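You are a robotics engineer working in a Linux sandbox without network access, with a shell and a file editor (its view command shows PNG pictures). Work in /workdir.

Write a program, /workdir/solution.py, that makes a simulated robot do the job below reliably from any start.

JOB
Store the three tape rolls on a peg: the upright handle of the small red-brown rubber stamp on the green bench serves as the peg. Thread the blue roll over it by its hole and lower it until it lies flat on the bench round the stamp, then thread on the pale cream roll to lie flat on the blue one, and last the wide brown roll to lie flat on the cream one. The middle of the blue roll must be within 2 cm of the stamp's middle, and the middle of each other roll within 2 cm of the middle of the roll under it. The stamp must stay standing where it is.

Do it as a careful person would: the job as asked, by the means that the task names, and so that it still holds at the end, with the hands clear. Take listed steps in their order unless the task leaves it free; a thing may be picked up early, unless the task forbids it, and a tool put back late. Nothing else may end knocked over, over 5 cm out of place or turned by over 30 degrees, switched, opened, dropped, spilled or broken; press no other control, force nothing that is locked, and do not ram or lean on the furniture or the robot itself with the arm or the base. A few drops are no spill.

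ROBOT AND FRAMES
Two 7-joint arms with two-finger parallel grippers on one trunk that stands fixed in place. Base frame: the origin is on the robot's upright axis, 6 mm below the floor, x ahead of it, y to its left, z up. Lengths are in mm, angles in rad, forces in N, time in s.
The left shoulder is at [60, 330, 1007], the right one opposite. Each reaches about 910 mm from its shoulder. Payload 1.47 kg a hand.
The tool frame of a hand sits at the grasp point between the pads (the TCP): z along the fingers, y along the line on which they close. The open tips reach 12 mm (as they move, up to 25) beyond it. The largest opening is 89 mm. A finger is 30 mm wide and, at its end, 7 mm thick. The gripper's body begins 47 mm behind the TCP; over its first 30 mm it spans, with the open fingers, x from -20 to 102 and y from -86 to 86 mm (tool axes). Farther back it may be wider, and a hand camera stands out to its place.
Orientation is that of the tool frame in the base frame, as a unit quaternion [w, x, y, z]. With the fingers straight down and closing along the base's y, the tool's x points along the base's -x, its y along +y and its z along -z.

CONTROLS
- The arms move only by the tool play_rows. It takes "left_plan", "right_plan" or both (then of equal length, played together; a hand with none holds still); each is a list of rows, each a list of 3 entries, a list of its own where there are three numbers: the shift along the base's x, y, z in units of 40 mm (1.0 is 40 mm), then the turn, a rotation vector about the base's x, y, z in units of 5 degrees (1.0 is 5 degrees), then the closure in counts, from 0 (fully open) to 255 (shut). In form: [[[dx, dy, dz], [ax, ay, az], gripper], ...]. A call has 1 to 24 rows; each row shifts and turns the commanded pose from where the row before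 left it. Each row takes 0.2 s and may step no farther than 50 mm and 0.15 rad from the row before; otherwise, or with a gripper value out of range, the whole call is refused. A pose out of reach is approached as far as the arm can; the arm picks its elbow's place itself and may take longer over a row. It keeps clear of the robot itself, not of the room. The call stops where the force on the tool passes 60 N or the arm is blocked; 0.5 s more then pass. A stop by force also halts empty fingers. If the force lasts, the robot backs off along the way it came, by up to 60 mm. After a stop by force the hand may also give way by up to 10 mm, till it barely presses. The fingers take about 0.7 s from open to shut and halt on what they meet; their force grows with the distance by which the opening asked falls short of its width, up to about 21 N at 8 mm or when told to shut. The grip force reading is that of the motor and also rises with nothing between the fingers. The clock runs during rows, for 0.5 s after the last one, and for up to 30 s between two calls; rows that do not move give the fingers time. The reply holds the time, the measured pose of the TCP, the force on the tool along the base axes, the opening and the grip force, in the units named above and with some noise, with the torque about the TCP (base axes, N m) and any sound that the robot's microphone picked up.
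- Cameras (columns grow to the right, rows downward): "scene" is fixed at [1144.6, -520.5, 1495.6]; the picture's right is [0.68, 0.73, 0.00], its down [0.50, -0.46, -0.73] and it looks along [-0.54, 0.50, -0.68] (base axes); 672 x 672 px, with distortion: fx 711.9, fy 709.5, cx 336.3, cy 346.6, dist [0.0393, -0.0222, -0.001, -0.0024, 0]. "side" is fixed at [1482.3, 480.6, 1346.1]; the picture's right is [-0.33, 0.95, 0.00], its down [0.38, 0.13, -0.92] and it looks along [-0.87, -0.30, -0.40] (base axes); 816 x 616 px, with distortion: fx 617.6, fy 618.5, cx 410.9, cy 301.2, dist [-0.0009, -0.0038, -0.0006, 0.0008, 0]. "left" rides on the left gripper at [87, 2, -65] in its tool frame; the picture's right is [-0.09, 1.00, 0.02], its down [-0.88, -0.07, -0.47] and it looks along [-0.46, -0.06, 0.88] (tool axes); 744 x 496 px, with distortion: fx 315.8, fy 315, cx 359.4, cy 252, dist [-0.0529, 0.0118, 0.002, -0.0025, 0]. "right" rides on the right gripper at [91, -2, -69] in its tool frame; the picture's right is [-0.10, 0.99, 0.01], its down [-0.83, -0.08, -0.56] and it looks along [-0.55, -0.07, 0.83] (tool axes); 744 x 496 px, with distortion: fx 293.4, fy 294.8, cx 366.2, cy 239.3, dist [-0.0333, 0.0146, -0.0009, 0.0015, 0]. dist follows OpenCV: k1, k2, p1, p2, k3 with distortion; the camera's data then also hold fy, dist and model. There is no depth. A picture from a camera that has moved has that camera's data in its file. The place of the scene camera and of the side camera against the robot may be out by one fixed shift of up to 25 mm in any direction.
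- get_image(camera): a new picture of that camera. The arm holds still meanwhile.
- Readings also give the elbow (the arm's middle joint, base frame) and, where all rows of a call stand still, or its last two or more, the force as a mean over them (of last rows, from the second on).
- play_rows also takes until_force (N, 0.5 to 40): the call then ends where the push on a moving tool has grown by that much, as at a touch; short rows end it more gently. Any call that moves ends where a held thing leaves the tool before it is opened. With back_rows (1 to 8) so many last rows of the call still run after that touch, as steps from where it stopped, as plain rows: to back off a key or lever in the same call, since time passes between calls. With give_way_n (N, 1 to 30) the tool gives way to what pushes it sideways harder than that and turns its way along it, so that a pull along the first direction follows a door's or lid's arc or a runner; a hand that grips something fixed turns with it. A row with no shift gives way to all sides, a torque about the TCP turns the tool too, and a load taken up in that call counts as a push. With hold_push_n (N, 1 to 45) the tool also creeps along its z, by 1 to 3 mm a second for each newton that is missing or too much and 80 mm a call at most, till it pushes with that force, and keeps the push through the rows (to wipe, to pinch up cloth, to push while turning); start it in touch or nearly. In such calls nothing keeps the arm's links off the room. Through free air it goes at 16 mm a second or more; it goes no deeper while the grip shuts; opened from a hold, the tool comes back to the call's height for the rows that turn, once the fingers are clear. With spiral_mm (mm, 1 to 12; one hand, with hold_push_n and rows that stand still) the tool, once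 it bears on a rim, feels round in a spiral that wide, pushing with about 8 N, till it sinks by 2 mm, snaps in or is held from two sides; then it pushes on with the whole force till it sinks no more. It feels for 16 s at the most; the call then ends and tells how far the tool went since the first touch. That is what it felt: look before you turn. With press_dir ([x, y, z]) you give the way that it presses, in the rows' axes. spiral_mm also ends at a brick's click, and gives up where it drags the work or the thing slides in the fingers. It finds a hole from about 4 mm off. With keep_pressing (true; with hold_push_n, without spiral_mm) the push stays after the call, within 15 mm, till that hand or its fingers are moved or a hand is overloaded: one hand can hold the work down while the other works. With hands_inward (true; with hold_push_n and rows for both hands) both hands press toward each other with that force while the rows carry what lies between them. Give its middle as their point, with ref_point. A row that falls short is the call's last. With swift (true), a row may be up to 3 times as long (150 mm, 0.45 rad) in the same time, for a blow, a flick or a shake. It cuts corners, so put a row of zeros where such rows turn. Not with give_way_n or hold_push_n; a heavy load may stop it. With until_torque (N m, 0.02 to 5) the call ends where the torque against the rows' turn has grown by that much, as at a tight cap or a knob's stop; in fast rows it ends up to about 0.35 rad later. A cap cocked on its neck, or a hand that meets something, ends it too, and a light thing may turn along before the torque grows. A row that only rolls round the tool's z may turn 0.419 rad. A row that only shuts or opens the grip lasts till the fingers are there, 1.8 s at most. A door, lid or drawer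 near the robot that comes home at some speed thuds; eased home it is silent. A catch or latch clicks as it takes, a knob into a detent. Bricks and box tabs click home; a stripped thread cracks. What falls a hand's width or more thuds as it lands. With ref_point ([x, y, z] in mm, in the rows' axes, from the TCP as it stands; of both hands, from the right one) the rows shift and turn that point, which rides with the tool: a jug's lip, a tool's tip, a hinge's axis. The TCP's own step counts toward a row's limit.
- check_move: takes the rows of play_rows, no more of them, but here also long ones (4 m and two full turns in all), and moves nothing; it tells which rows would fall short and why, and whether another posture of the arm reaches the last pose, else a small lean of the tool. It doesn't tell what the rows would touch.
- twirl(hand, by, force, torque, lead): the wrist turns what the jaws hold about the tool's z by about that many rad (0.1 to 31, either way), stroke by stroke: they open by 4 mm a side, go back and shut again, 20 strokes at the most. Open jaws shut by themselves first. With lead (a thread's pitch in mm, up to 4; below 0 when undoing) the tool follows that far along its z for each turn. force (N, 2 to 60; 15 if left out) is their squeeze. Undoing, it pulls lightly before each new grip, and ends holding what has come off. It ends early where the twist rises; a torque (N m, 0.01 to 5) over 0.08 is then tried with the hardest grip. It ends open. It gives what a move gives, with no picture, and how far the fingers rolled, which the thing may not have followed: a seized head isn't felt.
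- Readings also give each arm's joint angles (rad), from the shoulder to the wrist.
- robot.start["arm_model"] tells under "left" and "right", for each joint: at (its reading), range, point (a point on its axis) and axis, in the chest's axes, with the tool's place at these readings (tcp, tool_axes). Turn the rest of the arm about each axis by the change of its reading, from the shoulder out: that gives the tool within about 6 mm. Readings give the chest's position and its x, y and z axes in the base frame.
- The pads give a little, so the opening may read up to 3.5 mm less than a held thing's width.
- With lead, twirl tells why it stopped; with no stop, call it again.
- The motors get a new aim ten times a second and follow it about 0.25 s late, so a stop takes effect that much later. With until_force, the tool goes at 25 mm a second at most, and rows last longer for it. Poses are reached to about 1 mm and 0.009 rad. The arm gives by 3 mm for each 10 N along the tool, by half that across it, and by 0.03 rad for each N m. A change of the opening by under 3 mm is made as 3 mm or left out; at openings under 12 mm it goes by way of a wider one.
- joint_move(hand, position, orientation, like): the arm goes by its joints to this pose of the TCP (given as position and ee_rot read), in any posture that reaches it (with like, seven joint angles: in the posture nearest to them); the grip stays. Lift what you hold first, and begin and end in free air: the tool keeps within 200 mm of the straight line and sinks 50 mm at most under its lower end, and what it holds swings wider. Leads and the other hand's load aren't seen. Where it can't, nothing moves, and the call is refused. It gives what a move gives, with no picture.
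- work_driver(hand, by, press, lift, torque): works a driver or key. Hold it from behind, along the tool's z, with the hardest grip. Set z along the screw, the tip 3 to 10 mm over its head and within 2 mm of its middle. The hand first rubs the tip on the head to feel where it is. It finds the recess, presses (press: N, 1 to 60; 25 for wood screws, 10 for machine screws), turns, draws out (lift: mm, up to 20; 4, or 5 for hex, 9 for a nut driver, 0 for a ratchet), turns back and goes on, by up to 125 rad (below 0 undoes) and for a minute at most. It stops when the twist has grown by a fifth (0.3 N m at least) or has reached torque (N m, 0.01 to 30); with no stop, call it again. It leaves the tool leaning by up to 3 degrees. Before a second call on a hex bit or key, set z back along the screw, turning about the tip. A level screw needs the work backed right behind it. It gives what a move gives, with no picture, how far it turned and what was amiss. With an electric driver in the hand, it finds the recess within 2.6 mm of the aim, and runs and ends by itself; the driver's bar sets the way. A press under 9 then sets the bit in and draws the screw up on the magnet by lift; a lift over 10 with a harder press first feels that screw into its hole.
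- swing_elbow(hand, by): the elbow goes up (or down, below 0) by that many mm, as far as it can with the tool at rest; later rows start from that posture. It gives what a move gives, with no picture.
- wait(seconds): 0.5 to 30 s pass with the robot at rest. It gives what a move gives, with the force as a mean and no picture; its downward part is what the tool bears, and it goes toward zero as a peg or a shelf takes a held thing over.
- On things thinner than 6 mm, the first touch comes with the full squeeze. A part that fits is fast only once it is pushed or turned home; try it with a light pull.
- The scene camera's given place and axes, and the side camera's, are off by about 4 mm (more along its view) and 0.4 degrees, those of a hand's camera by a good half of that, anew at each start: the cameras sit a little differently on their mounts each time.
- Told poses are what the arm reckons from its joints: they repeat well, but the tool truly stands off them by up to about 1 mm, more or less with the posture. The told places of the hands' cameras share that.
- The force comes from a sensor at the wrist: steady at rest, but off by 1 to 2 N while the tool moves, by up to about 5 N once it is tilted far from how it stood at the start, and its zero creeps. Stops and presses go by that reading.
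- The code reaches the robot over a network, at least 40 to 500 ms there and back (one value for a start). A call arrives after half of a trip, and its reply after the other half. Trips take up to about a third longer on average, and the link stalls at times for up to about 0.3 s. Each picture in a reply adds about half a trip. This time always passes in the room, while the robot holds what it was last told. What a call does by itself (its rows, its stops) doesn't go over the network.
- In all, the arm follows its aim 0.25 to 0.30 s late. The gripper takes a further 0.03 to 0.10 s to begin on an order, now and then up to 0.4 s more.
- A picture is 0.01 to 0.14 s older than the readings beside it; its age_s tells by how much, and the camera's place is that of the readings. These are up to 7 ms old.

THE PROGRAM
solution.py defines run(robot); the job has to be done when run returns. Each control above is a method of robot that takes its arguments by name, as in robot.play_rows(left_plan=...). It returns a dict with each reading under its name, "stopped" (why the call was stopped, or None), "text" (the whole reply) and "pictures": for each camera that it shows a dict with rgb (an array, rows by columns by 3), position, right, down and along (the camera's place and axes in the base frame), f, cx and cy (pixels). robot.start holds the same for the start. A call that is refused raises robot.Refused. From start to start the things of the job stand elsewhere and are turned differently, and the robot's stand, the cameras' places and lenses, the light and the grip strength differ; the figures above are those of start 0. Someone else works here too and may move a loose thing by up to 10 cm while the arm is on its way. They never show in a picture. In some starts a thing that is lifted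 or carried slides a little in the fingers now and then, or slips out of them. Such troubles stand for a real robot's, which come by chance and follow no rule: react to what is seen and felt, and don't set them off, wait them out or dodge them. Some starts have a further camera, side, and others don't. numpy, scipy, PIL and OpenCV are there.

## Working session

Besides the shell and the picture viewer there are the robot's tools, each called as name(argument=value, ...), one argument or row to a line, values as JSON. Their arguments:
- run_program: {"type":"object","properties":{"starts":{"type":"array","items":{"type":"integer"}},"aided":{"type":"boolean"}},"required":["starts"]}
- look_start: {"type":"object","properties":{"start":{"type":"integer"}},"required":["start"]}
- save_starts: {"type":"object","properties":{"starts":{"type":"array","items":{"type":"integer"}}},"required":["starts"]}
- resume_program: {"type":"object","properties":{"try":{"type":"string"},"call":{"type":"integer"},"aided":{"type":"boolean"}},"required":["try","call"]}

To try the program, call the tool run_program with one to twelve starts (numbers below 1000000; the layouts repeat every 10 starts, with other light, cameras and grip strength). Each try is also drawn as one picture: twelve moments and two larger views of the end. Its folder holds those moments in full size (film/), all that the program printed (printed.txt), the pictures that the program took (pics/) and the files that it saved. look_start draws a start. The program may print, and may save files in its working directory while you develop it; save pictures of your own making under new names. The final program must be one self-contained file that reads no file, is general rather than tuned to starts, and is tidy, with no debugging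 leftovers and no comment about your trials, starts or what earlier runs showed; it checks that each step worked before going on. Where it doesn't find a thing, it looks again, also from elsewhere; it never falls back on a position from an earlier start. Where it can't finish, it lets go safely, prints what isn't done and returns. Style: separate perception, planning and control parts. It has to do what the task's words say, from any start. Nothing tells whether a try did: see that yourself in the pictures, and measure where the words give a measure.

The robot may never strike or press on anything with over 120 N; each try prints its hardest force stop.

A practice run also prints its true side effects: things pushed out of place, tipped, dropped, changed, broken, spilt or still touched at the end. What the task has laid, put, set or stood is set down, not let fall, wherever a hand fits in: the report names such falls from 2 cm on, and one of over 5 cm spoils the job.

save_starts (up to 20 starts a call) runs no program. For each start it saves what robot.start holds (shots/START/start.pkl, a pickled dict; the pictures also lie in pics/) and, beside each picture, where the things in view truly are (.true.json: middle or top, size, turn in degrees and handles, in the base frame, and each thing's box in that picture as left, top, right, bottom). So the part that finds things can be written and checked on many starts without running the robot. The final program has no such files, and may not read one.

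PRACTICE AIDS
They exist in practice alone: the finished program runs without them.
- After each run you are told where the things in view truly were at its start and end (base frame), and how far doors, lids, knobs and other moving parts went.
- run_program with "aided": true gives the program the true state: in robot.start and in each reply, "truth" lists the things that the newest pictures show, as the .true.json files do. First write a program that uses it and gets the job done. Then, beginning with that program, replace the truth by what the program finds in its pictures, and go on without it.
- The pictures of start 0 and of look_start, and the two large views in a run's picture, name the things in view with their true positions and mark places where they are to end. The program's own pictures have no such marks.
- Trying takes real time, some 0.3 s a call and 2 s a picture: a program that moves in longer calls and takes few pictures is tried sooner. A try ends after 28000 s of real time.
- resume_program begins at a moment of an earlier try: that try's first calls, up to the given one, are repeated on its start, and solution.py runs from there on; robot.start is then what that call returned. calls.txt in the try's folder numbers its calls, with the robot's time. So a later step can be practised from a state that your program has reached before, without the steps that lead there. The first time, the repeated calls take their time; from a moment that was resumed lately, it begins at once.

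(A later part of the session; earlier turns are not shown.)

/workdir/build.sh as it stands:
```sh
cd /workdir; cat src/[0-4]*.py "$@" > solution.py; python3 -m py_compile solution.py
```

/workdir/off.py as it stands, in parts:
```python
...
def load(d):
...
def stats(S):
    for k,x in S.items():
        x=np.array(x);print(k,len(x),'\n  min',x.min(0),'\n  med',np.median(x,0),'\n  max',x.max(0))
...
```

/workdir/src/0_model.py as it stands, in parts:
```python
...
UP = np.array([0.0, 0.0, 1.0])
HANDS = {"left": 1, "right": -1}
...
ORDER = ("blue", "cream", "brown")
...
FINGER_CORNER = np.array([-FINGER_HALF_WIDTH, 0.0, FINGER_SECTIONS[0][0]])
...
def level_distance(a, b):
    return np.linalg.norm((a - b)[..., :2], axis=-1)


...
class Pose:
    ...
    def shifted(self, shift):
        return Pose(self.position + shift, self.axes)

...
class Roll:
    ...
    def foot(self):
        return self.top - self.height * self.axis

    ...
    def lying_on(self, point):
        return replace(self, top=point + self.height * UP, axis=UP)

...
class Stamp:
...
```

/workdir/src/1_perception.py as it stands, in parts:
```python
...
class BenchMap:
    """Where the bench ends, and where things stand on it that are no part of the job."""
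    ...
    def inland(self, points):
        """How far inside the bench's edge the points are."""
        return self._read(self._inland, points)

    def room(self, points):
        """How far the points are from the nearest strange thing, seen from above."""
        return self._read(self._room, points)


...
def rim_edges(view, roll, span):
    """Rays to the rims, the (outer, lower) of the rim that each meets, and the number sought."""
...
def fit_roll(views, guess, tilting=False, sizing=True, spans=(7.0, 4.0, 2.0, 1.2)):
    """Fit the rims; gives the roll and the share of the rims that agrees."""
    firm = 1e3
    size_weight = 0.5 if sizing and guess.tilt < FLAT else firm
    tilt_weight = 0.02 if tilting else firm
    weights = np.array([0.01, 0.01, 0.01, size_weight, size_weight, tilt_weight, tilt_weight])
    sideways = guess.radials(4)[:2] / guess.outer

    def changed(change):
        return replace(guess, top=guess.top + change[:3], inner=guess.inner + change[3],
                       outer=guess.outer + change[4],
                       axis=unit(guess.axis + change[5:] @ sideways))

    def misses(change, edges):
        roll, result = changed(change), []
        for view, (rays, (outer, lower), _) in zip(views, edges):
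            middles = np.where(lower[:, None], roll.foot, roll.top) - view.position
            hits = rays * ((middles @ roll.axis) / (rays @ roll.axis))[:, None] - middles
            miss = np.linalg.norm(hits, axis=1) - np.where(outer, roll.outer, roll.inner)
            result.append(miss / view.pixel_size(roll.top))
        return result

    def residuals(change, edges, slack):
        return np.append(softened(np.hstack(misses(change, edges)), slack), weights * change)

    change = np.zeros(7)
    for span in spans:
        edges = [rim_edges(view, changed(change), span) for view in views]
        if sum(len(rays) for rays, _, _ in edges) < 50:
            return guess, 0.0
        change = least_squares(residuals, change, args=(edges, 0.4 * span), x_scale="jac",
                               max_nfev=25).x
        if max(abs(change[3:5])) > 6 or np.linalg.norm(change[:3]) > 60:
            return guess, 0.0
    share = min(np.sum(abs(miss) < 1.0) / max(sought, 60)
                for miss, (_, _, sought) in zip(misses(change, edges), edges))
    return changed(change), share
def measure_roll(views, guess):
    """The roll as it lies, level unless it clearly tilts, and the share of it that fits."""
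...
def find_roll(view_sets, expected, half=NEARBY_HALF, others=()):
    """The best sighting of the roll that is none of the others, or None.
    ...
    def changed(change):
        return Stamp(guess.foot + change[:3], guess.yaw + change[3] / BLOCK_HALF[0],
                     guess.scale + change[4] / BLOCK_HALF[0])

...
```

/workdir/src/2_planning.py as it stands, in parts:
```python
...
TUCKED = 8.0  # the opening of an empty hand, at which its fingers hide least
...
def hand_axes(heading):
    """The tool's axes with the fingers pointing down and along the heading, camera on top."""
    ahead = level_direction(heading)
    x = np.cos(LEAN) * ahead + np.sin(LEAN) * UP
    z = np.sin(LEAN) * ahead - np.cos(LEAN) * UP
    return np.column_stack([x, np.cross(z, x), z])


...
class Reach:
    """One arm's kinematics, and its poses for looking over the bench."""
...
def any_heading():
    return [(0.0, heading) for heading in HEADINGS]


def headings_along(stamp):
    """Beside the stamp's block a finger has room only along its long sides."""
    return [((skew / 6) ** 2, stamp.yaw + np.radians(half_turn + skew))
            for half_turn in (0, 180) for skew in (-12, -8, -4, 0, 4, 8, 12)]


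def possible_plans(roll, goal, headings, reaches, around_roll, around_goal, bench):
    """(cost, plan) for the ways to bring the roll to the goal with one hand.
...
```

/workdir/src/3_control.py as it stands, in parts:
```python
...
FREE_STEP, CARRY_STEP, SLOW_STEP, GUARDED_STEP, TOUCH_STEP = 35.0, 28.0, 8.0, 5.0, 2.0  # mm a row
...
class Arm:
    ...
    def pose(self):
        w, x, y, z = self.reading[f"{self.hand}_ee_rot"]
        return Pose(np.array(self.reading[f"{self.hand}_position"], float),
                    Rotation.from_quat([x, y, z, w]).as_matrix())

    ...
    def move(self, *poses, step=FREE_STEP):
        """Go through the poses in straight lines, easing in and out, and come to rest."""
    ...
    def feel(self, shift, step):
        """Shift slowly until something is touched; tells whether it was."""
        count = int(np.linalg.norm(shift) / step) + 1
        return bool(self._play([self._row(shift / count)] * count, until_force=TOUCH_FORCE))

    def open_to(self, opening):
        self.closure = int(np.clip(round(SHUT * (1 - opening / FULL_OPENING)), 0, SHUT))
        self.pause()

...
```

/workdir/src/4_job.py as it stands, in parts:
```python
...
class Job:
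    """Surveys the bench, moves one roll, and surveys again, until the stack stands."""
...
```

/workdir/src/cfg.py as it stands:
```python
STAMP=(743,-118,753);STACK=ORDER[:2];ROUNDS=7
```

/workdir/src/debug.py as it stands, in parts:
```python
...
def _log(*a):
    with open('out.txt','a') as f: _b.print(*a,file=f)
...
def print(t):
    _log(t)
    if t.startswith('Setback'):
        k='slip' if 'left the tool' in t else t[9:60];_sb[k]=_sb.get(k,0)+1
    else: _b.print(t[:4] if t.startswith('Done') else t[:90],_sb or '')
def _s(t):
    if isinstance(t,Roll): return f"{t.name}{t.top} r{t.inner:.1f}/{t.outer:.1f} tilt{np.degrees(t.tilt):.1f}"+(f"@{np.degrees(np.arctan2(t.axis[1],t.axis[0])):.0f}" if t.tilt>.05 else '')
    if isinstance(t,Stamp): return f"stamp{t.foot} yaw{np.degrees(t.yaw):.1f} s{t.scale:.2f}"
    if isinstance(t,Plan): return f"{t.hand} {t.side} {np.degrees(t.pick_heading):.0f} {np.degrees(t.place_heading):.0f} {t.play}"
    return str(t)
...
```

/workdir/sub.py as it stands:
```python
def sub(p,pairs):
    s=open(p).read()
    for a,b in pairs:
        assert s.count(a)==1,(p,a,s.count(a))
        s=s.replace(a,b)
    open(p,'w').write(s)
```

View /workdir/v/a.png

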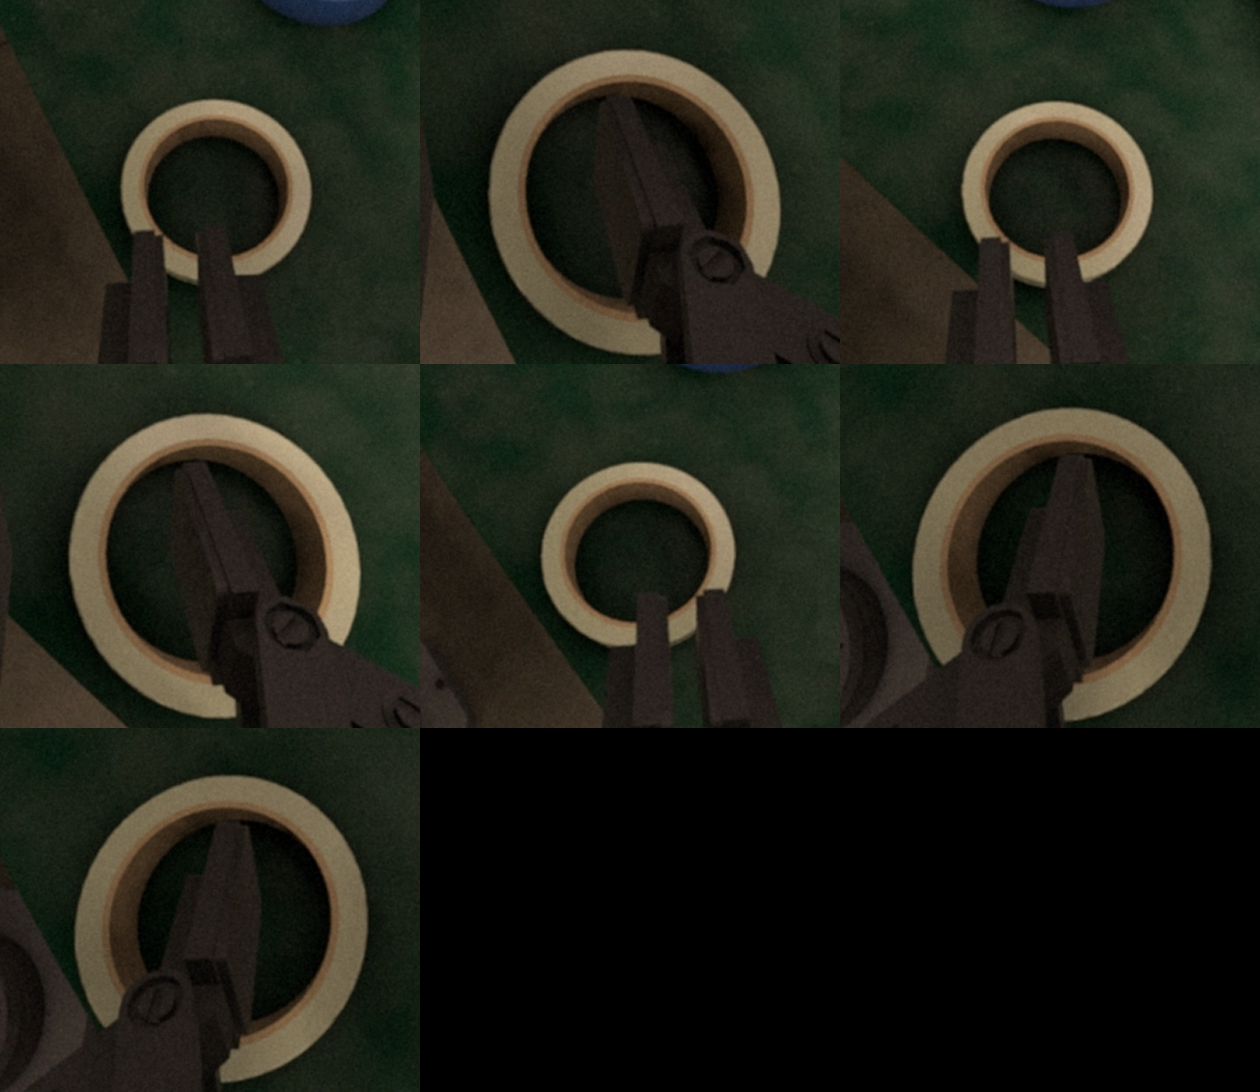

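```bash
cd /workdir && cat > t13.py <<'E'
from off import *
S={}
for d in sorted(glob.glob('runs/019_*')+glob.glob('runs/020_*')+glob.glob('runs/012_*')):
    L=load(d)
    for i in range(1,len(L)-1):
        e,n=L[i],L[i+1]
        if e['tag']=='inspect_roll' and L[i-1]['tag']!='inspect_roll' and n['tag']=='inspect_roll':
            name=min((k for k in n['T'] if k!='stamp'),key=lambda k:level_distance(n['T'][k].top,n['pos']))
            T=n['T'][name]
            r=find_roll([[e['view']]],T)
            if r is None: print(d,i,'none');continue
            s,sh=measure_roll([e['view'],n['view']],r)
            if sh<.6: print(d,i,name,sh)
            S.setdefault(name,[]).append([sh,*(s.top-T.top),s.inner,s.outer,np.degrees(s.tilt)])
stats(S)
for k,x in S.items(): print(k,np.std(x,0))
E
python3 t13.py
python3 - <<'E'
from sub import sub
sub('src/1_perception.py',[
('''    """Fit the rims; gives the roll and the share of the rims that agrees."""
''','''    """Fit the rims; gives the roll and the share of the rims that agrees.

    A camera sits slightly askew, so its earlier places may swing a little about its last.
    """
'''),
('''    weights = np.array([0.01, 0.01, 0.01, size_weight, size_weight, tilt_weight, tilt_weight])
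''','''    weights = np.repeat([0.01, size_weight, tilt_weight, 1.5], [3, 2, 2, 3])
'''),
('change[5:] @ sideways','change[5:7] @ sideways'),
('''    def misses(change, edges):
        roll, result = changed(change), []
        for view, (rays, (outer, lower), _) in zip(views, edges):
''','''    def seen_from(view, change):
        roll, swing = changed(change), np.cross(change[7:], view.position - views[-1].position)
        return replace(roll, top=roll.top + 0.01 * swing)

    def misses(change, edges):
        result = []
        for view, (rays, (outer, lower), _) in zip(views, edges):
            roll = seen_from(view, change)
'''),
('''    change = np.zeros(7)
    for span in spans:
        edges = [rim_edges(view, changed(change), span) for view in views]
''','''    change = np.zeros(len(weights))
    for span in spans:
        edges = [rim_edges(view, seen_from(view, change), span) for view in views]
''')])
E
python3 t13.py
```

```text
runs/020_start7616 18 cream 0.40853658536585363
runs/020_start7616 26 cream 0.4470588235294118
blue 39 
  min [ 0.96 -4.09 -1.78 -5.89 37.12 55.66  0.  ] 
  med [ 0.98 -0.5   0.68  0.83 37.71 56.3   0.  ] 
  max [ 0.99  2.35  7.34  8.84 38.08 56.78  0.  ]
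cream 42 
  min [ 0.41 -3.38 -3.5  -5.62 36.48 48.8   0.  ] 
  med [ 0.98 -0.53  0.66  1.1  37.51 49.91  0.  ] 
  max [ 0.99  3.03  3.92  8.93 38.02 50.64 21.29]
brown 43 
  min [ 0.68 -2.77 -1.62 -3.44 37.27 51.42  0.  ] 
  med [ 0.98 -0.63  0.83  1.16 37.61 51.86  0.  ] 
  max [ 0.99  2.38  7.04  7.32 38.05 52.41  0.  ]
blue [0.01 1.39 1.74 2.93 0.2  0.28 0.  ]
cream [0.12 1.52 1.9  3.41 0.29 0.31 3.25]
brown [0.05 1.19 1.73 2.48 0.2  0.24 0.  ]
blue 39 
  min [ 0.95 -3.7  -1.78 -6.34 37.46 56.03  0.  ] 
  med [ 0.98 -0.38  0.64  0.58 37.7  56.32  0.  ] 
  max [ 0.99  2.32  7.33  9.2  37.93 56.79  0.  ]
cream 42 
  min [ 0.94 -3.54 -3.59 -5.65 37.38 49.75  0.  ] 
  med [ 0.98 -0.33  0.51  0.04 37.63 50.09  0.  ] 
  max [ 0.99  3.4   3.82  8.22 37.89 50.49 21.49]
brown 43 
  min [ 0.94 -2.71 -1.66 -3.61 37.39 51.44  0.  ] 
  med [ 0.98 -0.67  0.76  1.22 37.6  51.81  0.  ] 
  max [ 0.99  2.15  7.07  7.44 37.87 52.15  0.  ]
blue [0.01 1.3  1.74 3.18 0.11 0.16 0.  ]
cream [0.01 1.49 1.86 3.25 0.12 0.15 3.28]
brown [0.01 1.15 1.73 2.52 0.11 0.15 0.  ]
```

```bash
cd /workdir && cat t11.py; (timeout 560 python3 t11.py 'runs/019_*' > v/r19.txt 2>&1 &  timeout 560 python3 t11.py 'runs/020_*' > v/r20.txt 2>&1; wait); tail -22 v/r19.txt; tail -22 v/r20.txt
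```

```text
from off import *
# regression: survey sightings and close looks on all logged runs
bad=0;S={}
ds=sorted(glob.glob(sys.argv[1]))
for d in ds:
    L=load(d);prev=None;seenkeys=set()
    for i in range(len(L)-3):
        if all(e['tag']=='survey' for e in L[i:i+4]) and (i==0 or L[i-1]['tag']!='survey'):
            T=L[i+3]['T'];key=tuple(np.round(np.hstack([t.top for t in T.values()])/8))
            if key in seenkeys: continue
            seenkeys.add(key)
            vs=[[e['view'] for e in L[i:i+2]],[e['view'] for e in L[i+2:i+4]]]
            st=[n for n in ORDER if level_distance(T[n].top,T['stamp'].top)<10]
            for n in ORDER:
                if n in st[:-1]: continue
                r=find_roll(vs,replace(T[n],top=WORK_MIDDLE+800*UP),WORK_HALF,[T[m] for m in st if m!=n])
                tilt=L[i+3]['truth'][n]['tilt']
                if r is None or level_distance(r.top,T[n].top)>10 or abs(r.top[2]-T[n].top[2])>14 or tilt>5: print(d,i,n,'tilt',tilt,None if r is None else (r.top-T[n].top,np.degrees(r.tilt).round()))
                else: S.setdefault(n,[]).append(r.top-T[n].top)
stats(S)
blue 24 
  min [-5.02 -3.1  -2.27] 
  med [-0.57  0.35  0.85] 
  max [3.77 5.61 5.26]
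cream 36 
  min [-4.28 -2.68 -2.35] 
  med [0.21 1.47 1.68] 
  max [3.03 6.1  8.89]
brown 48 
  min [-4.51 -3.25 -2.88] 
  med [0.09 0.32 1.25] 
  max [ 3.46  7.72 11.18]
blue 25 
  min [-3.56 -2.38 -4.7 ] 
  med [-0.32  0.42  0.72] 
  max [3.36 4.48 7.24]
cream 38 
  min [-3.25 -4.42 -4.32] 
  med [-0.4   1.67  1.24] 
  max [4.19 4.12 6.75]
brown 50 
  min [-5.52 -4.15 -8.92] 
  med [-0.4  -0.01  0.7 ] 
  max [4.91 6.51 6.03]
```

```bash
cd /workdir && cat > src/force_search.py <<'E'

_sight=Job.sight
def _fs(self,name,view_sets):
    k=int(self.robot.start['left_position'][0]*10)%3
    n=len(view_sets)
    hide={0:('blue',3),1:('stamp',9),2:('cream',5)}[k]
    fixed=len(self.cameras.fixed)
    if name==hide[0] and 2<=n<min(hide[1],6+fixed) and len(self.stacked)<2 and not getattr(self,'_found',0):
        _log('hidden',name,n);return None
    r=_sight(self,name,view_sets)
    if name==hide[0] and n!=2:
        _log('sight',name,n,_s(r),round(_t.process_time()))
        if n>2: self._found=1
    return r
Job.sight=_fs
E
sh build.sh src/debug.py src/force_search.py; for s in 20 21 22 23 24 25 26 27 28 29; do python3 -c "
import pickle;s=pickle.load(open('shots/$s/start.pkl','rb'));print($s,list(s['pictures']),int(s['left_position'][0]*10)%3)"; done
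```

```text
20 ['scene', 'right', 'left', 'side'] 1
21 ['scene', 'right', 'left', 'side'] 2
22 ['scene', 'right', 'left', 'side'] 1
23 ['scene', 'right', 'left', 'side'] 0
24 ['scene', 'right', 'left', 'side'] 0
25 ['scene', 'right', 'left', 'side'] 1
26 ['scene', 'right', 'left', 'side'] 1
27 ['scene', 'right', 'left', 'side'] 0
28 ['scene', 'right', 'left', 'side'] 1
29 ['scene', 'right', 'left', 'side'] 0
```

run_program(
  starts=[20,21,23],
  aided=true,
)

```text
start 20: the program ran to its end; ended at 239 s after 166 calls; force stops 0; side effects: none; picture: runs/021_start20/film.png
truly, at the start (base frame, mm): masking tape middle [735.0, 94.0, 778.0], turned -80.0 degrees; bench back top [649.0, 161.0, 766.0], turned 90.0 degrees; clear tape roll middle [693.0, -238.0, 778.0], turned 129.0 degrees; brown tape roll middle [595.0, 308.0, 790.0], turned 74.0 degrees; rubber stamp middle [673.0, -38.0, 805.0], turned 90.0 degrees
truly, at the end (base frame, mm): masking tape middle [673.0, -37.0, 778.0], turned -92.0 degrees; bench back top [649.0, 161.0, 766.0], turned 90.0 degrees; clear tape roll middle [672.0, -36.0, 803.0], turned 163.0 degrees; brown tape roll middle [673.0, -39.0, 839.0], turned 55.0 degrees; rubber stamp middle [673.0, -38.0, 805.0], turned 90.0 degrees
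truly, parts that move: kitchen scale tare button slides from 0 (shut) to 2 (open) mm: -0 at the start, -0 to -0 on the way, -0 at the end
Done

start 21: the program ran to its end; ended at 275 s after 169 calls; force stops 0; side effects: none; picture: runs/021_start21/film.png
truly, at the start (base frame, mm): masking tape middle [585.0, 138.0, 780.0], turned 23.0 degrees; bench back top [645.0, 200.0, 768.0], turned 91.0 degrees; clear tape roll middle [717.0, -182.0, 780.0], turned 9.0 degrees; brown tape roll middle [632.0, 385.0, 792.0], turned -4.0 degrees; rubber stamp middle [707.0, 35.0, 807.0], turned 91.0 degrees
truly, at the end (base frame, mm): masking tape middle [706.0, 36.0, 780.0], turned 14.0 degrees; bench back top [645.0, 200.0, 768.0], turned 91.0 degrees; clear tape roll middle [706.0, 35.0, 805.0], turned 19.0 degrees; brown tape roll middle [707.0, 34.0, 841.0], turned -32.0 degrees; rubber stamp middle [707.0, 35.0, 807.0], turned 91.0 degrees
truly, parts that move: kitchen scale tare button slides from 0 (shut) to 2 (open) mm: -0 at the start, -0 to -0 on the way, -0 at the end
Done {'slip': 1}

start 23: the program ran to its end; ended at 255 s after 167 calls; force stops 0; side effects: none; picture: runs/021_start23/film.png
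truly, at the start (base frame, mm): masking tape middle [613.0, 155.0, 773.0], turned -104.0 degrees; bench back top [677.0, 103.0, 761.0], turned 87.0 degrees; clear tape roll middle [595.0, -242.0, 773.0], turned 54.0 degrees; brown tape roll middle [616.0, 314.0, 785.0], turned -105.0 degrees; rubber stamp middle [680.0, -54.0, 800.0], turned 87.0 degrees
truly, at the end (base frame, mm): masking tape middle [680.0, -55.0, 773.0], turned -109.0 degrees; bench back top [677.0, 103.0, 761.0], turned 87.0 degrees; clear tape roll middle [679.0, -55.0, 798.0], turned 64.0 degrees; brown tape roll middle [681.0, -55.0, 834.0], turned -132.0 degrees; rubber stamp middle [680.0, -54.0, 800.0], turned 87.0 degrees
truly, parts that move: kitchen scale tare button slides from 0 (shut) to 2 (open) mm: -0 at the start, -0 to -0 on the way, -0 at the end
Done {'slip': 1}
```

```bash
cd /workdir && for d in runs/021_*; do echo $d; grep -E "^(hidden|sight|Setback|Not|Done)" $d/out.txt | cut -c1-150; done; ls runs/*/pics/000_side.png | wc -l; ls runs/*/pics/000_scene.png | wc -l
```

```text
runs/021_start20
hidden stamp 2
sight stamp 1 stamp[674.7 -36.9 767.8] yaw91.2 s1.00 3
sight stamp 1 stamp[688.7 -87.9 767.8] yaw90.2 s1.00 3
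hidden stamp 3
hidden stamp 4
hidden stamp 5
hidden stamp 6
hidden stamp 7
sight stamp 8 stamp[672.1 -33.8 768. ] yaw90.3 s1.03 6
Done: the blue, cream and brown rolls lie stacked round the stamp.
runs/021_start21
hidden cream 2
hidden cream 2
sight cream 1 cream[ 722.2 -174.6  809.5] r37.5/50.0 tilt0.0 4
sight cream 1 cream[ 721.5 -179.2  811.1] r37.5/50.0 tilt0.0 5
hidden cream 3
hidden cream 4
sight cream 5 cream[ 715.8 -177.7  793.5] r37.5/50.0 tilt0.0 9
Setback: stopped in row 6 (left hand): the held thing left the tool; the commanded pose is now the measured one
Done: the blue, cream and brown rolls lie stacked round the stamp.
runs/021_start23
hidden blue 2
sight blue 1 blue[621.7 152.1 813.1] r37.5/56.0 tilt0.0 1
sight blue 1 blue[619.9 150.1 796.8] r37.5/56.0 tilt0.0 1
sight blue 3 blue[609.7 154.  788.4] r37.5/56.0 tilt0.0 2
Setback: stopped in row 5 (left hand): the held thing left the tool; the commanded pose is now the measured one
Done: the blue, cream and brown rolls lie stacked round the stamp.
111
111
```

```bash
cd /workdir && cat > t14.py <<'E'
from off import *
rng=np.random.default_rng(int(sys.argv[1]))
ds=sorted(glob.glob('runs/019_start4?'))
res=[]
for d in ds:
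    L=load(d);T=L[3]['T'];k=int(d[-1])
    start=pickle.load(open(f'shots/{k}/start.pkl','rb'))
    R={h:Reach(start,h) for h in HANDS}
    z=T['stamp'].foot[2]
    B=BenchMap([e['view'] for e in L[:4]],z,list(T.values()))
    n=0
    while n<14:
        P={a:np.array([rng.uniform(560,850),rng.uniform(*r),z]) for a,r in dict(blue=(-20,220),cream=(-380,-150),brown=(150,440),stamp=(-230,80)).items()}
        rad=dict(blue=56,cream=50,brown=52,stamp=35)
        if any(level_distance(P[a],P[b])<rad[a]+rad[b]+20 for a in P for b in P if a<b): continue
        if any(B.inland(P[a][None])[0]<rad[a]+5 or B.room(P[a][None])[0]<rad[a]+10 for a in P): continue
        n+=1
        st=Stamp(P['stamp'],np.radians(rng.uniform(80,95)) if sys.argv[2]=='a' else rng.uniform(0,np.pi))
        rolls={a:T[a].lying_on(P[a]) for a in ORDER};seat=st.foot
        for i,a in enumerate(ORDER):
            goal=rolls[a].lying_on(seat)
            o=list(possible_plans(rolls[a],goal,headings_along(st) if i==0 else any_heading(),R,[st]+[r for b,r in rolls.items() if b!=a],[rolls[b] for b in ORDER[i+1:]],B))
            c=min([x[0] for x in o],default=np.inf);res.append(c)
            if c>25: print(k,a,round(c,1),{b:P[b][:2].round().tolist() for b in P},round(np.degrees(st.yaw)))
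            rolls[a]=goal;seat=goal.top
print(len(res),np.percentile(np.minimum(res,99),[50,75,90,95,99]))
E
(timeout 550 python3 t14.py 1 a > v/m1.txt 2>&1 & timeout 550 python3 t14.py 2 r > v/m2.txt 2>&1; wait); tail -25 v/m1.txt; echo; tail -25 v/m2.txt
```

```text
0 blue 43.7 {'blue': [807.0, 122.0], 'cream': [635.0, -187.0], 'brown': [708.0, 298.0], 'stamp': [778.0, -184.0]} 92
0 blue 47.6 {'blue': [772.0, 124.0], 'cream': [643.0, -200.0], 'brown': [633.0, 172.0], 'stamp': [839.0, -63.0]} 92
1 blue 32.2 {'blue': [594.0, 200.0], 'cream': [606.0, -211.0], 'brown': [751.0, 358.0], 'stamp': [784.0, -174.0]} 81
3 blue 30.6 {'blue': [623.0, 52.0], 'cream': [604.0, -307.0], 'brown': [787.0, 366.0], 'stamp': [828.0, -109.0]} 81
4 brown inf {'blue': [678.0, 48.0], 'cream': [672.0, -308.0], 'brown': [828.0, 294.0], 'stamp': [813.0, -197.0]} 92
5 blue 43.7 {'blue': [785.0, 49.0], 'cream': [652.0, -308.0], 'brown': [674.0, 363.0], 'stamp': [812.0, -193.0]} 84
5 brown inf {'blue': [785.0, 49.0], 'cream': [652.0, -308.0], 'brown': [674.0, 363.0], 'stamp': [812.0, -193.0]} 84
5 blue 45.8 {'blue': [763.0, 182.0], 'cream': [634.0, -367.0], 'brown': [756.0, 406.0], 'stamp': [812.0, -192.0]} 86
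5 brown inf {'blue': [763.0, 182.0], 'cream': [634.0, -367.0], 'brown': [756.0, 406.0], 'stamp': [812.0, -192.0]} 86
6 blue 29.8 {'blue': [737.0, 125.0], 'cream': [610.0, -255.0], 'brown': [772.0, 435.0], 'stamp': [813.0, -198.0]} 81
6 brown inf {'blue': [737.0, 125.0], 'cream': [610.0, -255.0], 'brown': [772.0, 435.0], 'stamp': [813.0, -198.0]} 81
7 brown inf {'blue': [731.0, 117.0], 'cream': [666.0, -262.0], 'brown': [803.0, 256.0], 'stamp': [816.0, -214.0]} 88
8 blue 49.1 {'blue': [779.0, 95.0], 'cream': [608.0, -324.0], 'brown': [674.0, 313.0], 'stamp': [839.0, -221.0]} 94
8 brown inf {'blue': [779.0, 95.0], 'cream': [608.0, -324.0], 'brown': [674.0, 313.0], 'stamp': [839.0, -221.0]} 94
9 blue inf {'blue': [779.0, 216.0], 'cream': [728.0, -190.0], 'brown': [751.0, 364.0], 'stamp': [820.0, -133.0]} 92
9 blue inf {'blue': [844.0, 100.0], 'cream': [689.0, -293.0], 'brown': [798.0, 317.0], 'stamp': [826.0, -60.0]} 83
420 [ 0.29  1.85  6.4  17.27 99.  ]

0 blue 51.3 {'blue': [715.0, 165.0], 'cream': [589.0, -370.0], 'brown': [788.0, 345.0], 'stamp': [835.0, -136.0]} 89
0 brown inf {'blue': [715.0, 165.0], 'cream': [589.0, -370.0], 'brown': [788.0, 345.0], 'stamp': [835.0, -136.0]} 89
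2 blue 41.1 {'blue': [742.0, 90.0], 'cream': [750.0, -276.0], 'brown': [781.0, 400.0], 'stamp': [775.0, -26.0]} 172
4 brown inf {'blue': [757.0, 198.0], 'cream': [722.0, -379.0], 'brown': [706.0, 337.0], 'stamp': [847.0, -213.0]} 59
4 blue inf {'blue': [822.0, 180.0], 'cream': [638.0, -300.0], 'brown': [747.0, 348.0], 'stamp': [805.0, -104.0]} 29
5 brown inf {'blue': [686.0, 158.0], 'cream': [591.0, -151.0], 'brown': [739.0, 284.0], 'stamp': [782.0, -217.0]} 140
6 brown inf {'blue': [746.0, 53.0], 'cream': [673.0, -221.0], 'brown': [762.0, 236.0], 'stamp': [848.0, -218.0]} 20
7 brown inf {'blue': [679.0, 56.0], 'cream': [651.0, -358.0], 'brown': [842.0, 214.0], 'stamp': [836.0, -144.0]} 8
7 blue inf {'blue': [820.0, 206.0], 'cream': [771.0, -285.0], 'brown': [745.0, 372.0], 'stamp': [836.0, -161.0]} 79
7 brown inf {'blue': [820.0, 206.0], 'cream': [771.0, -285.0], 'brown': [745.0, 372.0], 'stamp': [836.0, -161.0]} 79
8 blue inf {'blue': [658.0, 19.0], 'cream': [831.0, -175.0], 'brown': [798.0, 395.0], 'stamp': [819.0, -53.0]} 1
8 brown inf {'blue': [654.0, 14.0], 'cream': [642.0, -354.0], 'brown': [747.0, 317.0], 'stamp': [832.0, -175.0]} 167
9 blue inf {'blue': [835.0, 198.0], 'cream': [746.0, -251.0], 'brown': [706.0, 391.0], 'stamp': [820.0, -129.0]} 49
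9 blue inf {'blue': [838.0, 131.0], 'cream': [788.0, -188.0], 'brown': [692.0, 364.0], 'stamp': [759.0, -43.0]} 18
9 blue inf {'blue': [673.0, -1.0], 'cream': [735.0, -334.0], 'brown': [843.0, 398.0], 'stamp': [820.0, 54.0]} 3
420 [ 0.45  2.38  7.56 13.39 99.  ]
```

```bash
cd /workdir && cat > src/relayout.py <<'E'

_survey=Job.survey
def _relayout(j):
    _survey(j)
    if getattr(j,'_moved',0): return
    j._moved=1
    rng=np.random.default_rng(SEED+int(j.robot.start['left_position'][0]*10))
    z=j.stamp.foot[2]
    for it in range(5000):
        p=np.array([rng.uniform(*XS),rng.uniform(*YS),z])+(it>2500)*np.array([rng.uniform(-100,100),0,0])
        if j.bench.room(p[None])[0]>75 and j.bench.inland(p[None])[0]>60 and all(level_distance(p,r.top)>r.outer+55 for r in j.rolls.values()): break
    arm=j.arms['right'];h=np.radians(rng.uniform(10,80));h2=np.radians(rng.uniform(10,60))
    if not TURN: h=h2
    def pinch(k,h):
        ax=hand_axes(h);return Pose(k-ax@(FINGER_CORNER+(12,0,-14)),ax)
    a=pinch(j.stamp.knob,h);b=pinch(j.stamp.knob-j.stamp.foot+p,h2)
    arm.open_to(70);arm.move(a.shifted(100*UP));arm.move(a,step=10);arm.open_to(0)
    arm.move(a.shifted(65*UP),b.shifted(65*UP),b.shifted(10*UP),step=20);arm.feel(-20*UP,TOUCH_STEP);arm.open_to(60);arm.move(arm.pose.shifted(100*UP));arm.open_to(TUCKED)
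    _b.print('stamp to',p[:2],round(np.degrees(h2-h)))
    j.rolls,j.stamp,j.bench={},None,None
    _survey(j)
Job.survey=_relayout
E
echo "SEED=1;XS=(790,850);YS=(-230,60);TURN=1" > src/cfg.py; sh build.sh src/debug.py src/cfg.py src/relayout.py
```

```text
(no output)
```

run_program(
  starts=[40,41,3272,43,34,45,46,47,48,49],
  aided=true,
)

```text
start 40: the program ran to its end; ended at 260 s after 151 calls; force stops 0; side effects: stamp was pushed out of place; stamp was to be left alone; picture: runs/022_start40/film.png
truly, at the start (base frame, mm): masking tape middle [735.0, 94.0, 778.0], turned -80.0 degrees; bench back top [649.0, 161.0, 766.0], turned 90.0 degrees; clear tape roll middle [693.0, -238.0, 778.0], turned 129.0 degrees; brown tape roll middle [595.0, 308.0, 790.0], turned 74.0 degrees; rubber stamp middle [673.0, -38.0, 805.0], turned 90.0 degrees
truly, at the end (base frame, mm): masking tape middle [789.0, -46.0, 778.0], turned -78.0 degrees; bench back top [649.0, 161.0, 766.0], turned 90.0 degrees; clear tape roll middle [789.0, -45.0, 803.0], turned 151.0 degrees; brown tape roll middle [789.0, -45.0, 839.0], turned 64.0 degrees; rubber stamp middle [788.0, -45.0, 805.0], turned 103.0 degrees
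truly, parts that move: kitchen scale tare button slides from 0 (shut) to 2 (open) mm: -0 at the start, -0 to -0 on the way, -0 at the end
stamp to [790.3 -45.5] 14
Done

start 41: the program ran to its end; ended at 288 s after 171 calls; force stops 0; side effects: stamp was pushed out of place; stamp was to be left alone; picture: runs/022_start41/film.png
truly, at the start (base frame, mm): masking tape middle [585.0, 138.0, 780.0], turned 24.0 degrees; bench back top [645.0, 200.0, 768.0], turned 91.0 degrees; clear tape roll middle [718.0, -182.0, 780.0], turned 9.0 degrees; brown tape roll middle [631.0, 385.0, 792.0], turned -4.0 degrees; rubber stamp middle [707.0, 35.0, 807.0], turned 91.0 degrees
truly, at the end (base frame, mm): masking tape middle [746.0, -77.0, 780.0], turned 25.0 degrees; bench back top [645.0, 200.0, 768.0], turned 91.0 degrees; clear tape roll middle [746.0, -77.0, 805.0], turned 7.0 degrees; brown tape roll middle [746.0, -77.0, 841.0], turned -33.0 degrees; rubber stamp middle [746.0, -78.0, 807.0], turned 101.0 degrees
truly, parts that move: kitchen scale tare button slides from 0 (shut) to 2 (open) mm: -0 at the start, -0 to -0 on the way, -0 at the end
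stamp to [745.3 -76.4] 13
Done

start 3272: the program ran to its end; ended at 299 s after 201 calls; force stops 0; side effects: stamp was pushed out of place; stamp was to be left alone; picture: runs/022_start3272/film.png
truly, at the start (base frame, mm): masking tape middle [817.0, 20.0, 773.0], turned -89.0 degrees; bench back top [729.0, 110.0, 760.0], turned 89.0 degrees; clear tape roll middle [701.0, -273.0, 772.0], turned -20.0 degrees; brown tape roll middle [720.0, 207.0, 784.0], turned 92.0 degrees; rubber stamp middle [754.0, -98.0, 799.0], turned 89.0 degrees
truly, at the end (base frame, mm): masking tape middle [791.0, -108.0, 773.0], turned -95.0 degrees; bench back top [729.0, 110.0, 760.0], turned 89.0 degrees; clear tape roll middle [792.0, -107.0, 797.0], turned -6.0 degrees; brown tape roll middle [792.0, -110.0, 833.0], turned 91.0 degrees; rubber stamp middle [792.0, -108.0, 799.0], turned 51.0 degrees
truly, parts that move: kitchen scale tare button slides from 0 (shut) to 2 (open) mm: -0 at the start, -0 to -0 on the way, -0 at the end
stamp to [ 792.2 -105.4] -39
Done {'slip': 2}

start 43: the program ran to its end; ended at 269 s after 172 calls; force stops 0; side effects: stamp was pushed out of place; stamp was to be left alone; picture: runs/022_start43/film.png
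truly, at the start (base frame, mm): masking tape middle [613.0, 154.0, 773.0], turned -104.0 degrees; bench back top [677.0, 103.0, 761.0], turned 87.0 degrees; clear tape roll middle [595.0, -242.0, 773.0], turned 54.0 degrees; brown tape roll middle [616.0, 314.0, 785.0], turned -105.0 degrees; rubber stamp middle [680.0, -54.0, 800.0], turned 87.0 degrees
truly, at the end (base frame, mm): masking tape middle [759.0, -81.0, 773.0], turned -135.0 degrees; bench back top [677.0, 103.0, 761.0], turned 87.0 degrees; clear tape roll middle [761.0, -82.0, 798.0], turned 69.0 degrees; brown tape roll middle [760.0, -81.0, 834.0], turned -124.0 degrees; rubber stamp middle [759.0, -81.0, 800.0], turned 74.0 degrees
truly, parts that move: kitchen scale tare button slides from 0 (shut) to 2 (open) mm: -0 at the start, -0 to -0 on the way, -0 at the end
Done {'slip': 2}

start 34: the program ran to its end; ended at 2227 s after 1331 calls; force stops 0; side effects: stamp was pushed out of place; stamp was to be left alone; picture: runs/022_start34/film.png
truly, at the start (base frame, mm): masking tape middle [780.0, 87.0, 771.0], turned -179.0 degrees; bench back top [734.0, 152.0, 758.0], turned 87.0 degrees; clear tape roll middle [765.0, -314.0, 770.0], turned 42.0 degrees; brown tape roll middle [818.0, 266.0, 782.0], turned 81.0 degrees; rubber stamp middle [779.0, -30.0, 797.0], turned 87.0 degrees
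truly, at the end (base frame, mm): masking tape middle [711.0, 99.0, 771.0], turned -75.0 degrees; bench back top [734.0, 152.0, 758.0], turned 87.0 degrees; clear tape roll middle [765.0, -314.0, 770.0], turned 42.0 degrees; brown tape roll middle [818.0, 266.0, 782.0], turned 81.0 degrees; rubber stamp middle [801.0, -105.0, 797.0], turned 53.0 degrees; oil pad middle [893.0, -147.0, 769.0], turned 79.0 degrees; white polishing cloth middle [1017.0, 25.0, 768.0], its own corners [[1095.0, 30.0, 767.0], [948.0, 37.0, 768.0], [943.0, 48.0, 771.0], [1089.0, 39.0, 765.0]], 31% lying open; mobile phone middle [1004.0, -33.0, 763.0], turned 91.0 degrees; pen middle [1041.0, 88.0, 764.0], turned 175.0 degrees; zip bag middle [1045.0, 223.0, 774.0]
truly, parts that move: kitchen scale tare button slides from 0 (shut) to 2 (open) mm: -0 at the start, -0 to -0 on the way, -0 at the end
stamp to [ 804.3 -103. ] -33
Not done: too many setbacks. Not on the peg: blue, cream, brown. {'the blue roll did not come to lie on its seat': 22, 'slip': 9}

start 45: the program ran to its end; ended at 218 s after 144 calls; force stops 0; side effects: stamp was pushed out of place; stamp was to be left alone; picture: runs/022_start45/film.png
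truly, at the start (base frame, mm): masking tape middle [744.0, 72.0, 769.0], turned -60.0 degrees; bench back top [654.0, 153.0, 757.0], turned 89.0 degrees; clear tape roll middle [653.0, -300.0, 769.0], turned 137.0 degrees; brown tape roll middle [576.0, 276.0, 781.0], turned 75.0 degrees; rubber stamp middle [604.0, -103.0, 796.0], turned 89.0 degrees
truly, at the end (base frame, mm): masking tape middle [795.0, -71.0, 769.0], turned -89.0 degrees; bench back top [654.0, 153.0, 757.0], turned 89.0 degrees; clear tape roll middle [796.0, -70.0, 794.0], turned 164.0 degrees; brown tape roll middle [796.0, -70.0, 830.0], turned 34.0 degrees; rubber stamp middle [796.0, -70.0, 796.0], turned 53.0 degrees
truly, parts that move: kitchen scale tare button slides from 0 (shut) to 2 (open) mm: -0 at the start, -0 to -0 on the way, -0 at the end
stamp to [790.9 -68.3] -36
Done

start 46: the program ran to its end; ended at 264 s after 176 calls; force stops 0; side effects: stamp was pushed out of place; stamp was to be left alone; picture: runs/022_start46/film.png
truly, at the start (base frame, mm): masking tape middle [639.0, 155.0, 773.0], turned -95.0 degrees; bench back top [675.0, 61.0, 761.0], turned 86.0 degrees; clear tape roll middle [587.0, -285.0, 773.0], turned 73.0 degrees; brown tape roll middle [804.0, 243.0, 785.0], turned 35.0 degrees; rubber stamp middle [749.0, -183.0, 800.0], turned 86.0 degrees
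truly, at the end (base frame, mm): masking tape middle [797.0, -115.0, 773.0], turned -121.0 degrees; bench back top [675.0, 61.0, 761.0], turned 86.0 degrees; clear tape roll middle [798.0, -115.0, 798.0], turned 72.0 degrees; brown tape roll middle [798.0, -117.0, 834.0], turned 44.0 degrees; rubber stamp middle [797.0, -116.0, 800.0], turned 59.0 degrees; kitchen scale middle [846.0, -416.0, 770.0], turned 48.0 degrees
truly, parts that move: kitchen scale tare button slides from 0 (shut) to 2 (open) mm: -0 at the start, -0 to -0 on the way, -0 at the end
stamp to [ 795.6 -116.9] -26
Done {'slip': 1}

start 47: the program ran to its end; ended at 242 s after 151 calls; force stops 0; side effects: stamp was pushed out of place; stamp was to be left alone; picture: runs/022_start47/film.png
truly, at the start (base frame, mm): masking tape middle [713.0, 40.0, 766.0], turned 26.0 degrees; bench back top [731.0, 71.0, 753.0], turned 83.0 degrees; clear tape roll middle [610.0, -327.0, 765.0], turned 61.0 degrees; brown tape roll middle [743.0, 179.0, 777.0], turned 172.0 degrees; rubber stamp middle [744.0, -121.0, 792.0], turned 83.0 degrees
truly, at the end (base frame, mm): masking tape middle [800.0, -38.0, 766.0], turned 13.0 degrees; bench back top [731.0, 71.0, 753.0], turned 83.0 degrees; clear tape roll middle [800.0, -38.0, 790.0], turned 70.0 degrees; brown tape roll middle [800.0, -40.0, 826.0], turned 171.0 degrees; rubber stamp middle [800.0, -39.0, 792.0], turned 69.0 degrees
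truly, parts that move: kitchen scale tare button slides from 0 (shut) to 2 (open) mm: -0 at the start, -0 to -0 on the way, -0 at the end
stamp to [798.6 -39.8] -14
Done

start 48: the program ran to its end; ended at 232 s after 151 calls; force stops 0; side effects: stamp was pushed out of place; stamp was to be left alone; picture: runs/022_start48/film.png
truly, at the start (base frame, mm): masking tape middle [610.0, 70.0, 780.0], turned 142.0 degrees; bench back top [680.0, 102.0, 768.0], turned 87.0 degrees; clear tape roll middle [638.0, -312.0, 780.0], turned 28.0 degrees; brown tape roll middle [700.0, 260.0, 792.0], turned -178.0 degrees; rubber stamp middle [634.0, -95.0, 807.0], turned 87.0 degrees
truly, at the end (base frame, mm): masking tape middle [803.0, 25.0, 780.0], turned 149.0 degrees; bench back top [680.0, 102.0, 768.0], turned 87.0 degrees; clear tape roll middle [803.0, 26.0, 805.0], turned 49.0 degrees; brown tape roll middle [805.0, 25.0, 841.0], turned -179.0 degrees; rubber stamp middle [803.0, 26.0, 807.0], turned 100.0 degrees
truly, parts that move: kitchen scale tare button slides from 0 (shut) to 2 (open) mm: -0 at the start, -0 to -0 on the way, -0 at the end
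stamp to [806.7  24.7] 14
Done

start 49: the program ran to its end; ended at 229 s after 151 calls; force stops 0; side effects: stamp was pushed out of place; stamp was to be left alone; picture: runs/022_start49/film.png
truly, at the start (base frame, mm): masking tape middle [800.0, 101.0, 780.0], turned -82.0 degrees; bench back top [743.0, 86.0, 767.0], turned 86.0 degrees; clear tape roll middle [729.0, -320.0, 779.0], turned -157.0 degrees; brown tape roll middle [704.0, 280.0, 791.0], turned 25.0 degrees; rubber stamp middle [675.0, -119.0, 806.0], turned 86.0 degrees
truly, at the end (base frame, mm): masking tape middle [826.0, -61.0, 780.0], turned -77.0 degrees; bench back top [743.0, 86.0, 767.0], turned 86.0 degrees; clear tape roll middle [826.0, -61.0, 804.0], turned -135.0 degrees; brown tape roll middle [828.0, -61.0, 840.0], turned 26.0 degrees; rubber stamp middle [826.0, -61.0, 806.0], turned 115.0 degrees
truly, parts that move: kitchen scale tare button slides from 0 (shut) to 2 (open) mm: -0 at the start, -0 to -0 on the way, -0 at the end
stamp to [829.  -59.9] 28
Done
```

```bash
cd /workdir && sh build.sh && sed -n 3,32p runs/022_start34/out.txt | cut -c1-170; grep -c . runs/022_start34/out.txt; grep ^choose_plan runs/022_start34/out.txt | cut -c13-50 | tr '\n' ';' | cut -c1-900
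```

```text
survey 9 [] stamp[ 801.  -102.4  758. ] yaw52.5 s1.01 blue[780.2  83.8 783. ] r37.5/56.0 tilt0.0 cream[ 765.8 -311.1  782. ] r37.5/50.0 tilt0.0 brown[817.  267.1 806. ] r
   TRUE blue[780.0, 87.0, 771.0]t0 cream[765.0, -314.0, 770.0]t0 brown[818.0, 266.0, 782.0]t0 stamp[801.0, -105.0, 797.0]t0y53.0
choose_plan True right -1 70 53 28.0 [ 801.  -102.4  758. ]
inspect_stamp stamp[ 801.3 -102.3  757. ] yaw52.6 s1.01 [ 801.3 -102.3  757. ]
inspect_roll blue[779.3  88.9 781.9] r37.8/56.2 tilt0.0
pick 94.7 [735.5  99.3 793.3] 20.8 [-0.  -0.  -2.1]
check_hold blue[779.5  91.3 882.7] r37.8/56.2 tilt0.8 20.8
check_hold blue[ 801.8 -102.9  883.6] r37.8/56.2 tilt0.3 20.8
lower 104.9 False [-0.1  0.7 32.4]
check_hold blue[ 800.8 -102.1  814.5] r37.8/56.2 tilt0.3 20.8
lower 109.3 True [ 0.2 -1.1 19.3]
check_hold blue[ 801.2 -101.6  815.1] r37.8/56.2 tilt0.6 20.8
lower 115.2 True [ 0.1 -0.3 19.7]
check_hold blue[ 801.4 -101.3  814.2] r37.8/56.2 tilt0.5 20.8
lower 120.8 True [ 0.7  0.2 20. ]
Setback: the blue roll did not come to lie on its seat
check_hold blue[754.8 115.  882.6] r37.8/56.2 tilt0.2 20.8
lower 132.8 False [-46.  216.7  18.8]
lower 136.1 True [-46.3 217.2   0.7]
survey 14 [] stamp[ 800.9 -102.8  758.6] yaw52.7 s1.01 blue[755.8 110.2 783.7] r37.8/56.2 tilt0.0 cream[ 765.9 -311.2  782.6] r37.5/50.0 tilt0.0 brown[818.2 268.8 806.6] 
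   TRUE blue[756.0, 113.0, 771.0]t0 cream[765.0, -314.0, 770.0]t0 brown[818.0, 266.0, 782.0]t0 stamp[801.0, -105.0, 797.0]t0y53.0
choose_plan True right -1 80 53 28.0 [ 800.9 -102.8  758.6]
inspect_stamp stamp[ 800.5 -102.7  759.6] yaw52.7 s1.00 [ 800.5 -102.7  759.6]
inspect_roll blue[755.2 114.8 782. ] r37.7/56.2 tilt0.0
pick 177.2 [709.8 117.2 793.6] 20.8 [-0.  -0.  -2.1]
check_hold blue[754.9 118.  885.1] r37.7/56.2 tilt0.6 20.8
check_hold blue[ 800.4 -103.6  883.9] r37.7/56.2 tilt0.4 20.8
lower 187.7 False [ 0.4  0.3 31.8]
check_hold blue[ 800.7 -102.3  817.1] r37.7/56.2 tilt0.3 20.8
lower 192.3 True [ 0.8 -0.4 17.3]
478
True right -1 70 53 28.0 [ 801.  -102.;True right -1 80 53 28.0 [ 800.9 -102.;True right -1 80 53 28.0 [ 801.4 -102.;True right -1 80 53 28.0 [ 801.3 -102.;True right -1 80 53 28.0 [ 800.9 -102.;True right -1 90 53 28.0 [ 801.3 -102.;True right -1 90 52 28.0 [ 800.5 -102.;True right -1 90 53 28.0 [ 800.6 -102.;True right -1 90 53 28.0 [ 801.  -102.;True right -1 90 53 28.0 [ 800.8 -102.;True right -1 90 53 28.0 [ 800.3 -103.;True right -1 80 53 28.0 [ 800.7 -102.;True right -1 80 53 28.0 [ 801.2 -102.;True right -1 80 52 28.0 [ 801.3 -102.;True right -1 90 52 28.0 [ 800.3 -103.;True right -1 90 53 28.0 [ 800.5 -103.;True right -1 90 53 28.0 [ 801.2 -102.;True right -1 90 53 28.0 [ 800.6 -102.;True right -1 90 53 28.0 [ 801.1 -102.;True right -1 90 53 28.0 [ 801.6 -102.;True right -1 90 53 28.0 [ 801.1 -102.;True right -1 90 52 28.0 [ 800.4 -103.;True right -1 90 52 28.0 [ 800.9 -102.;Tru
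```

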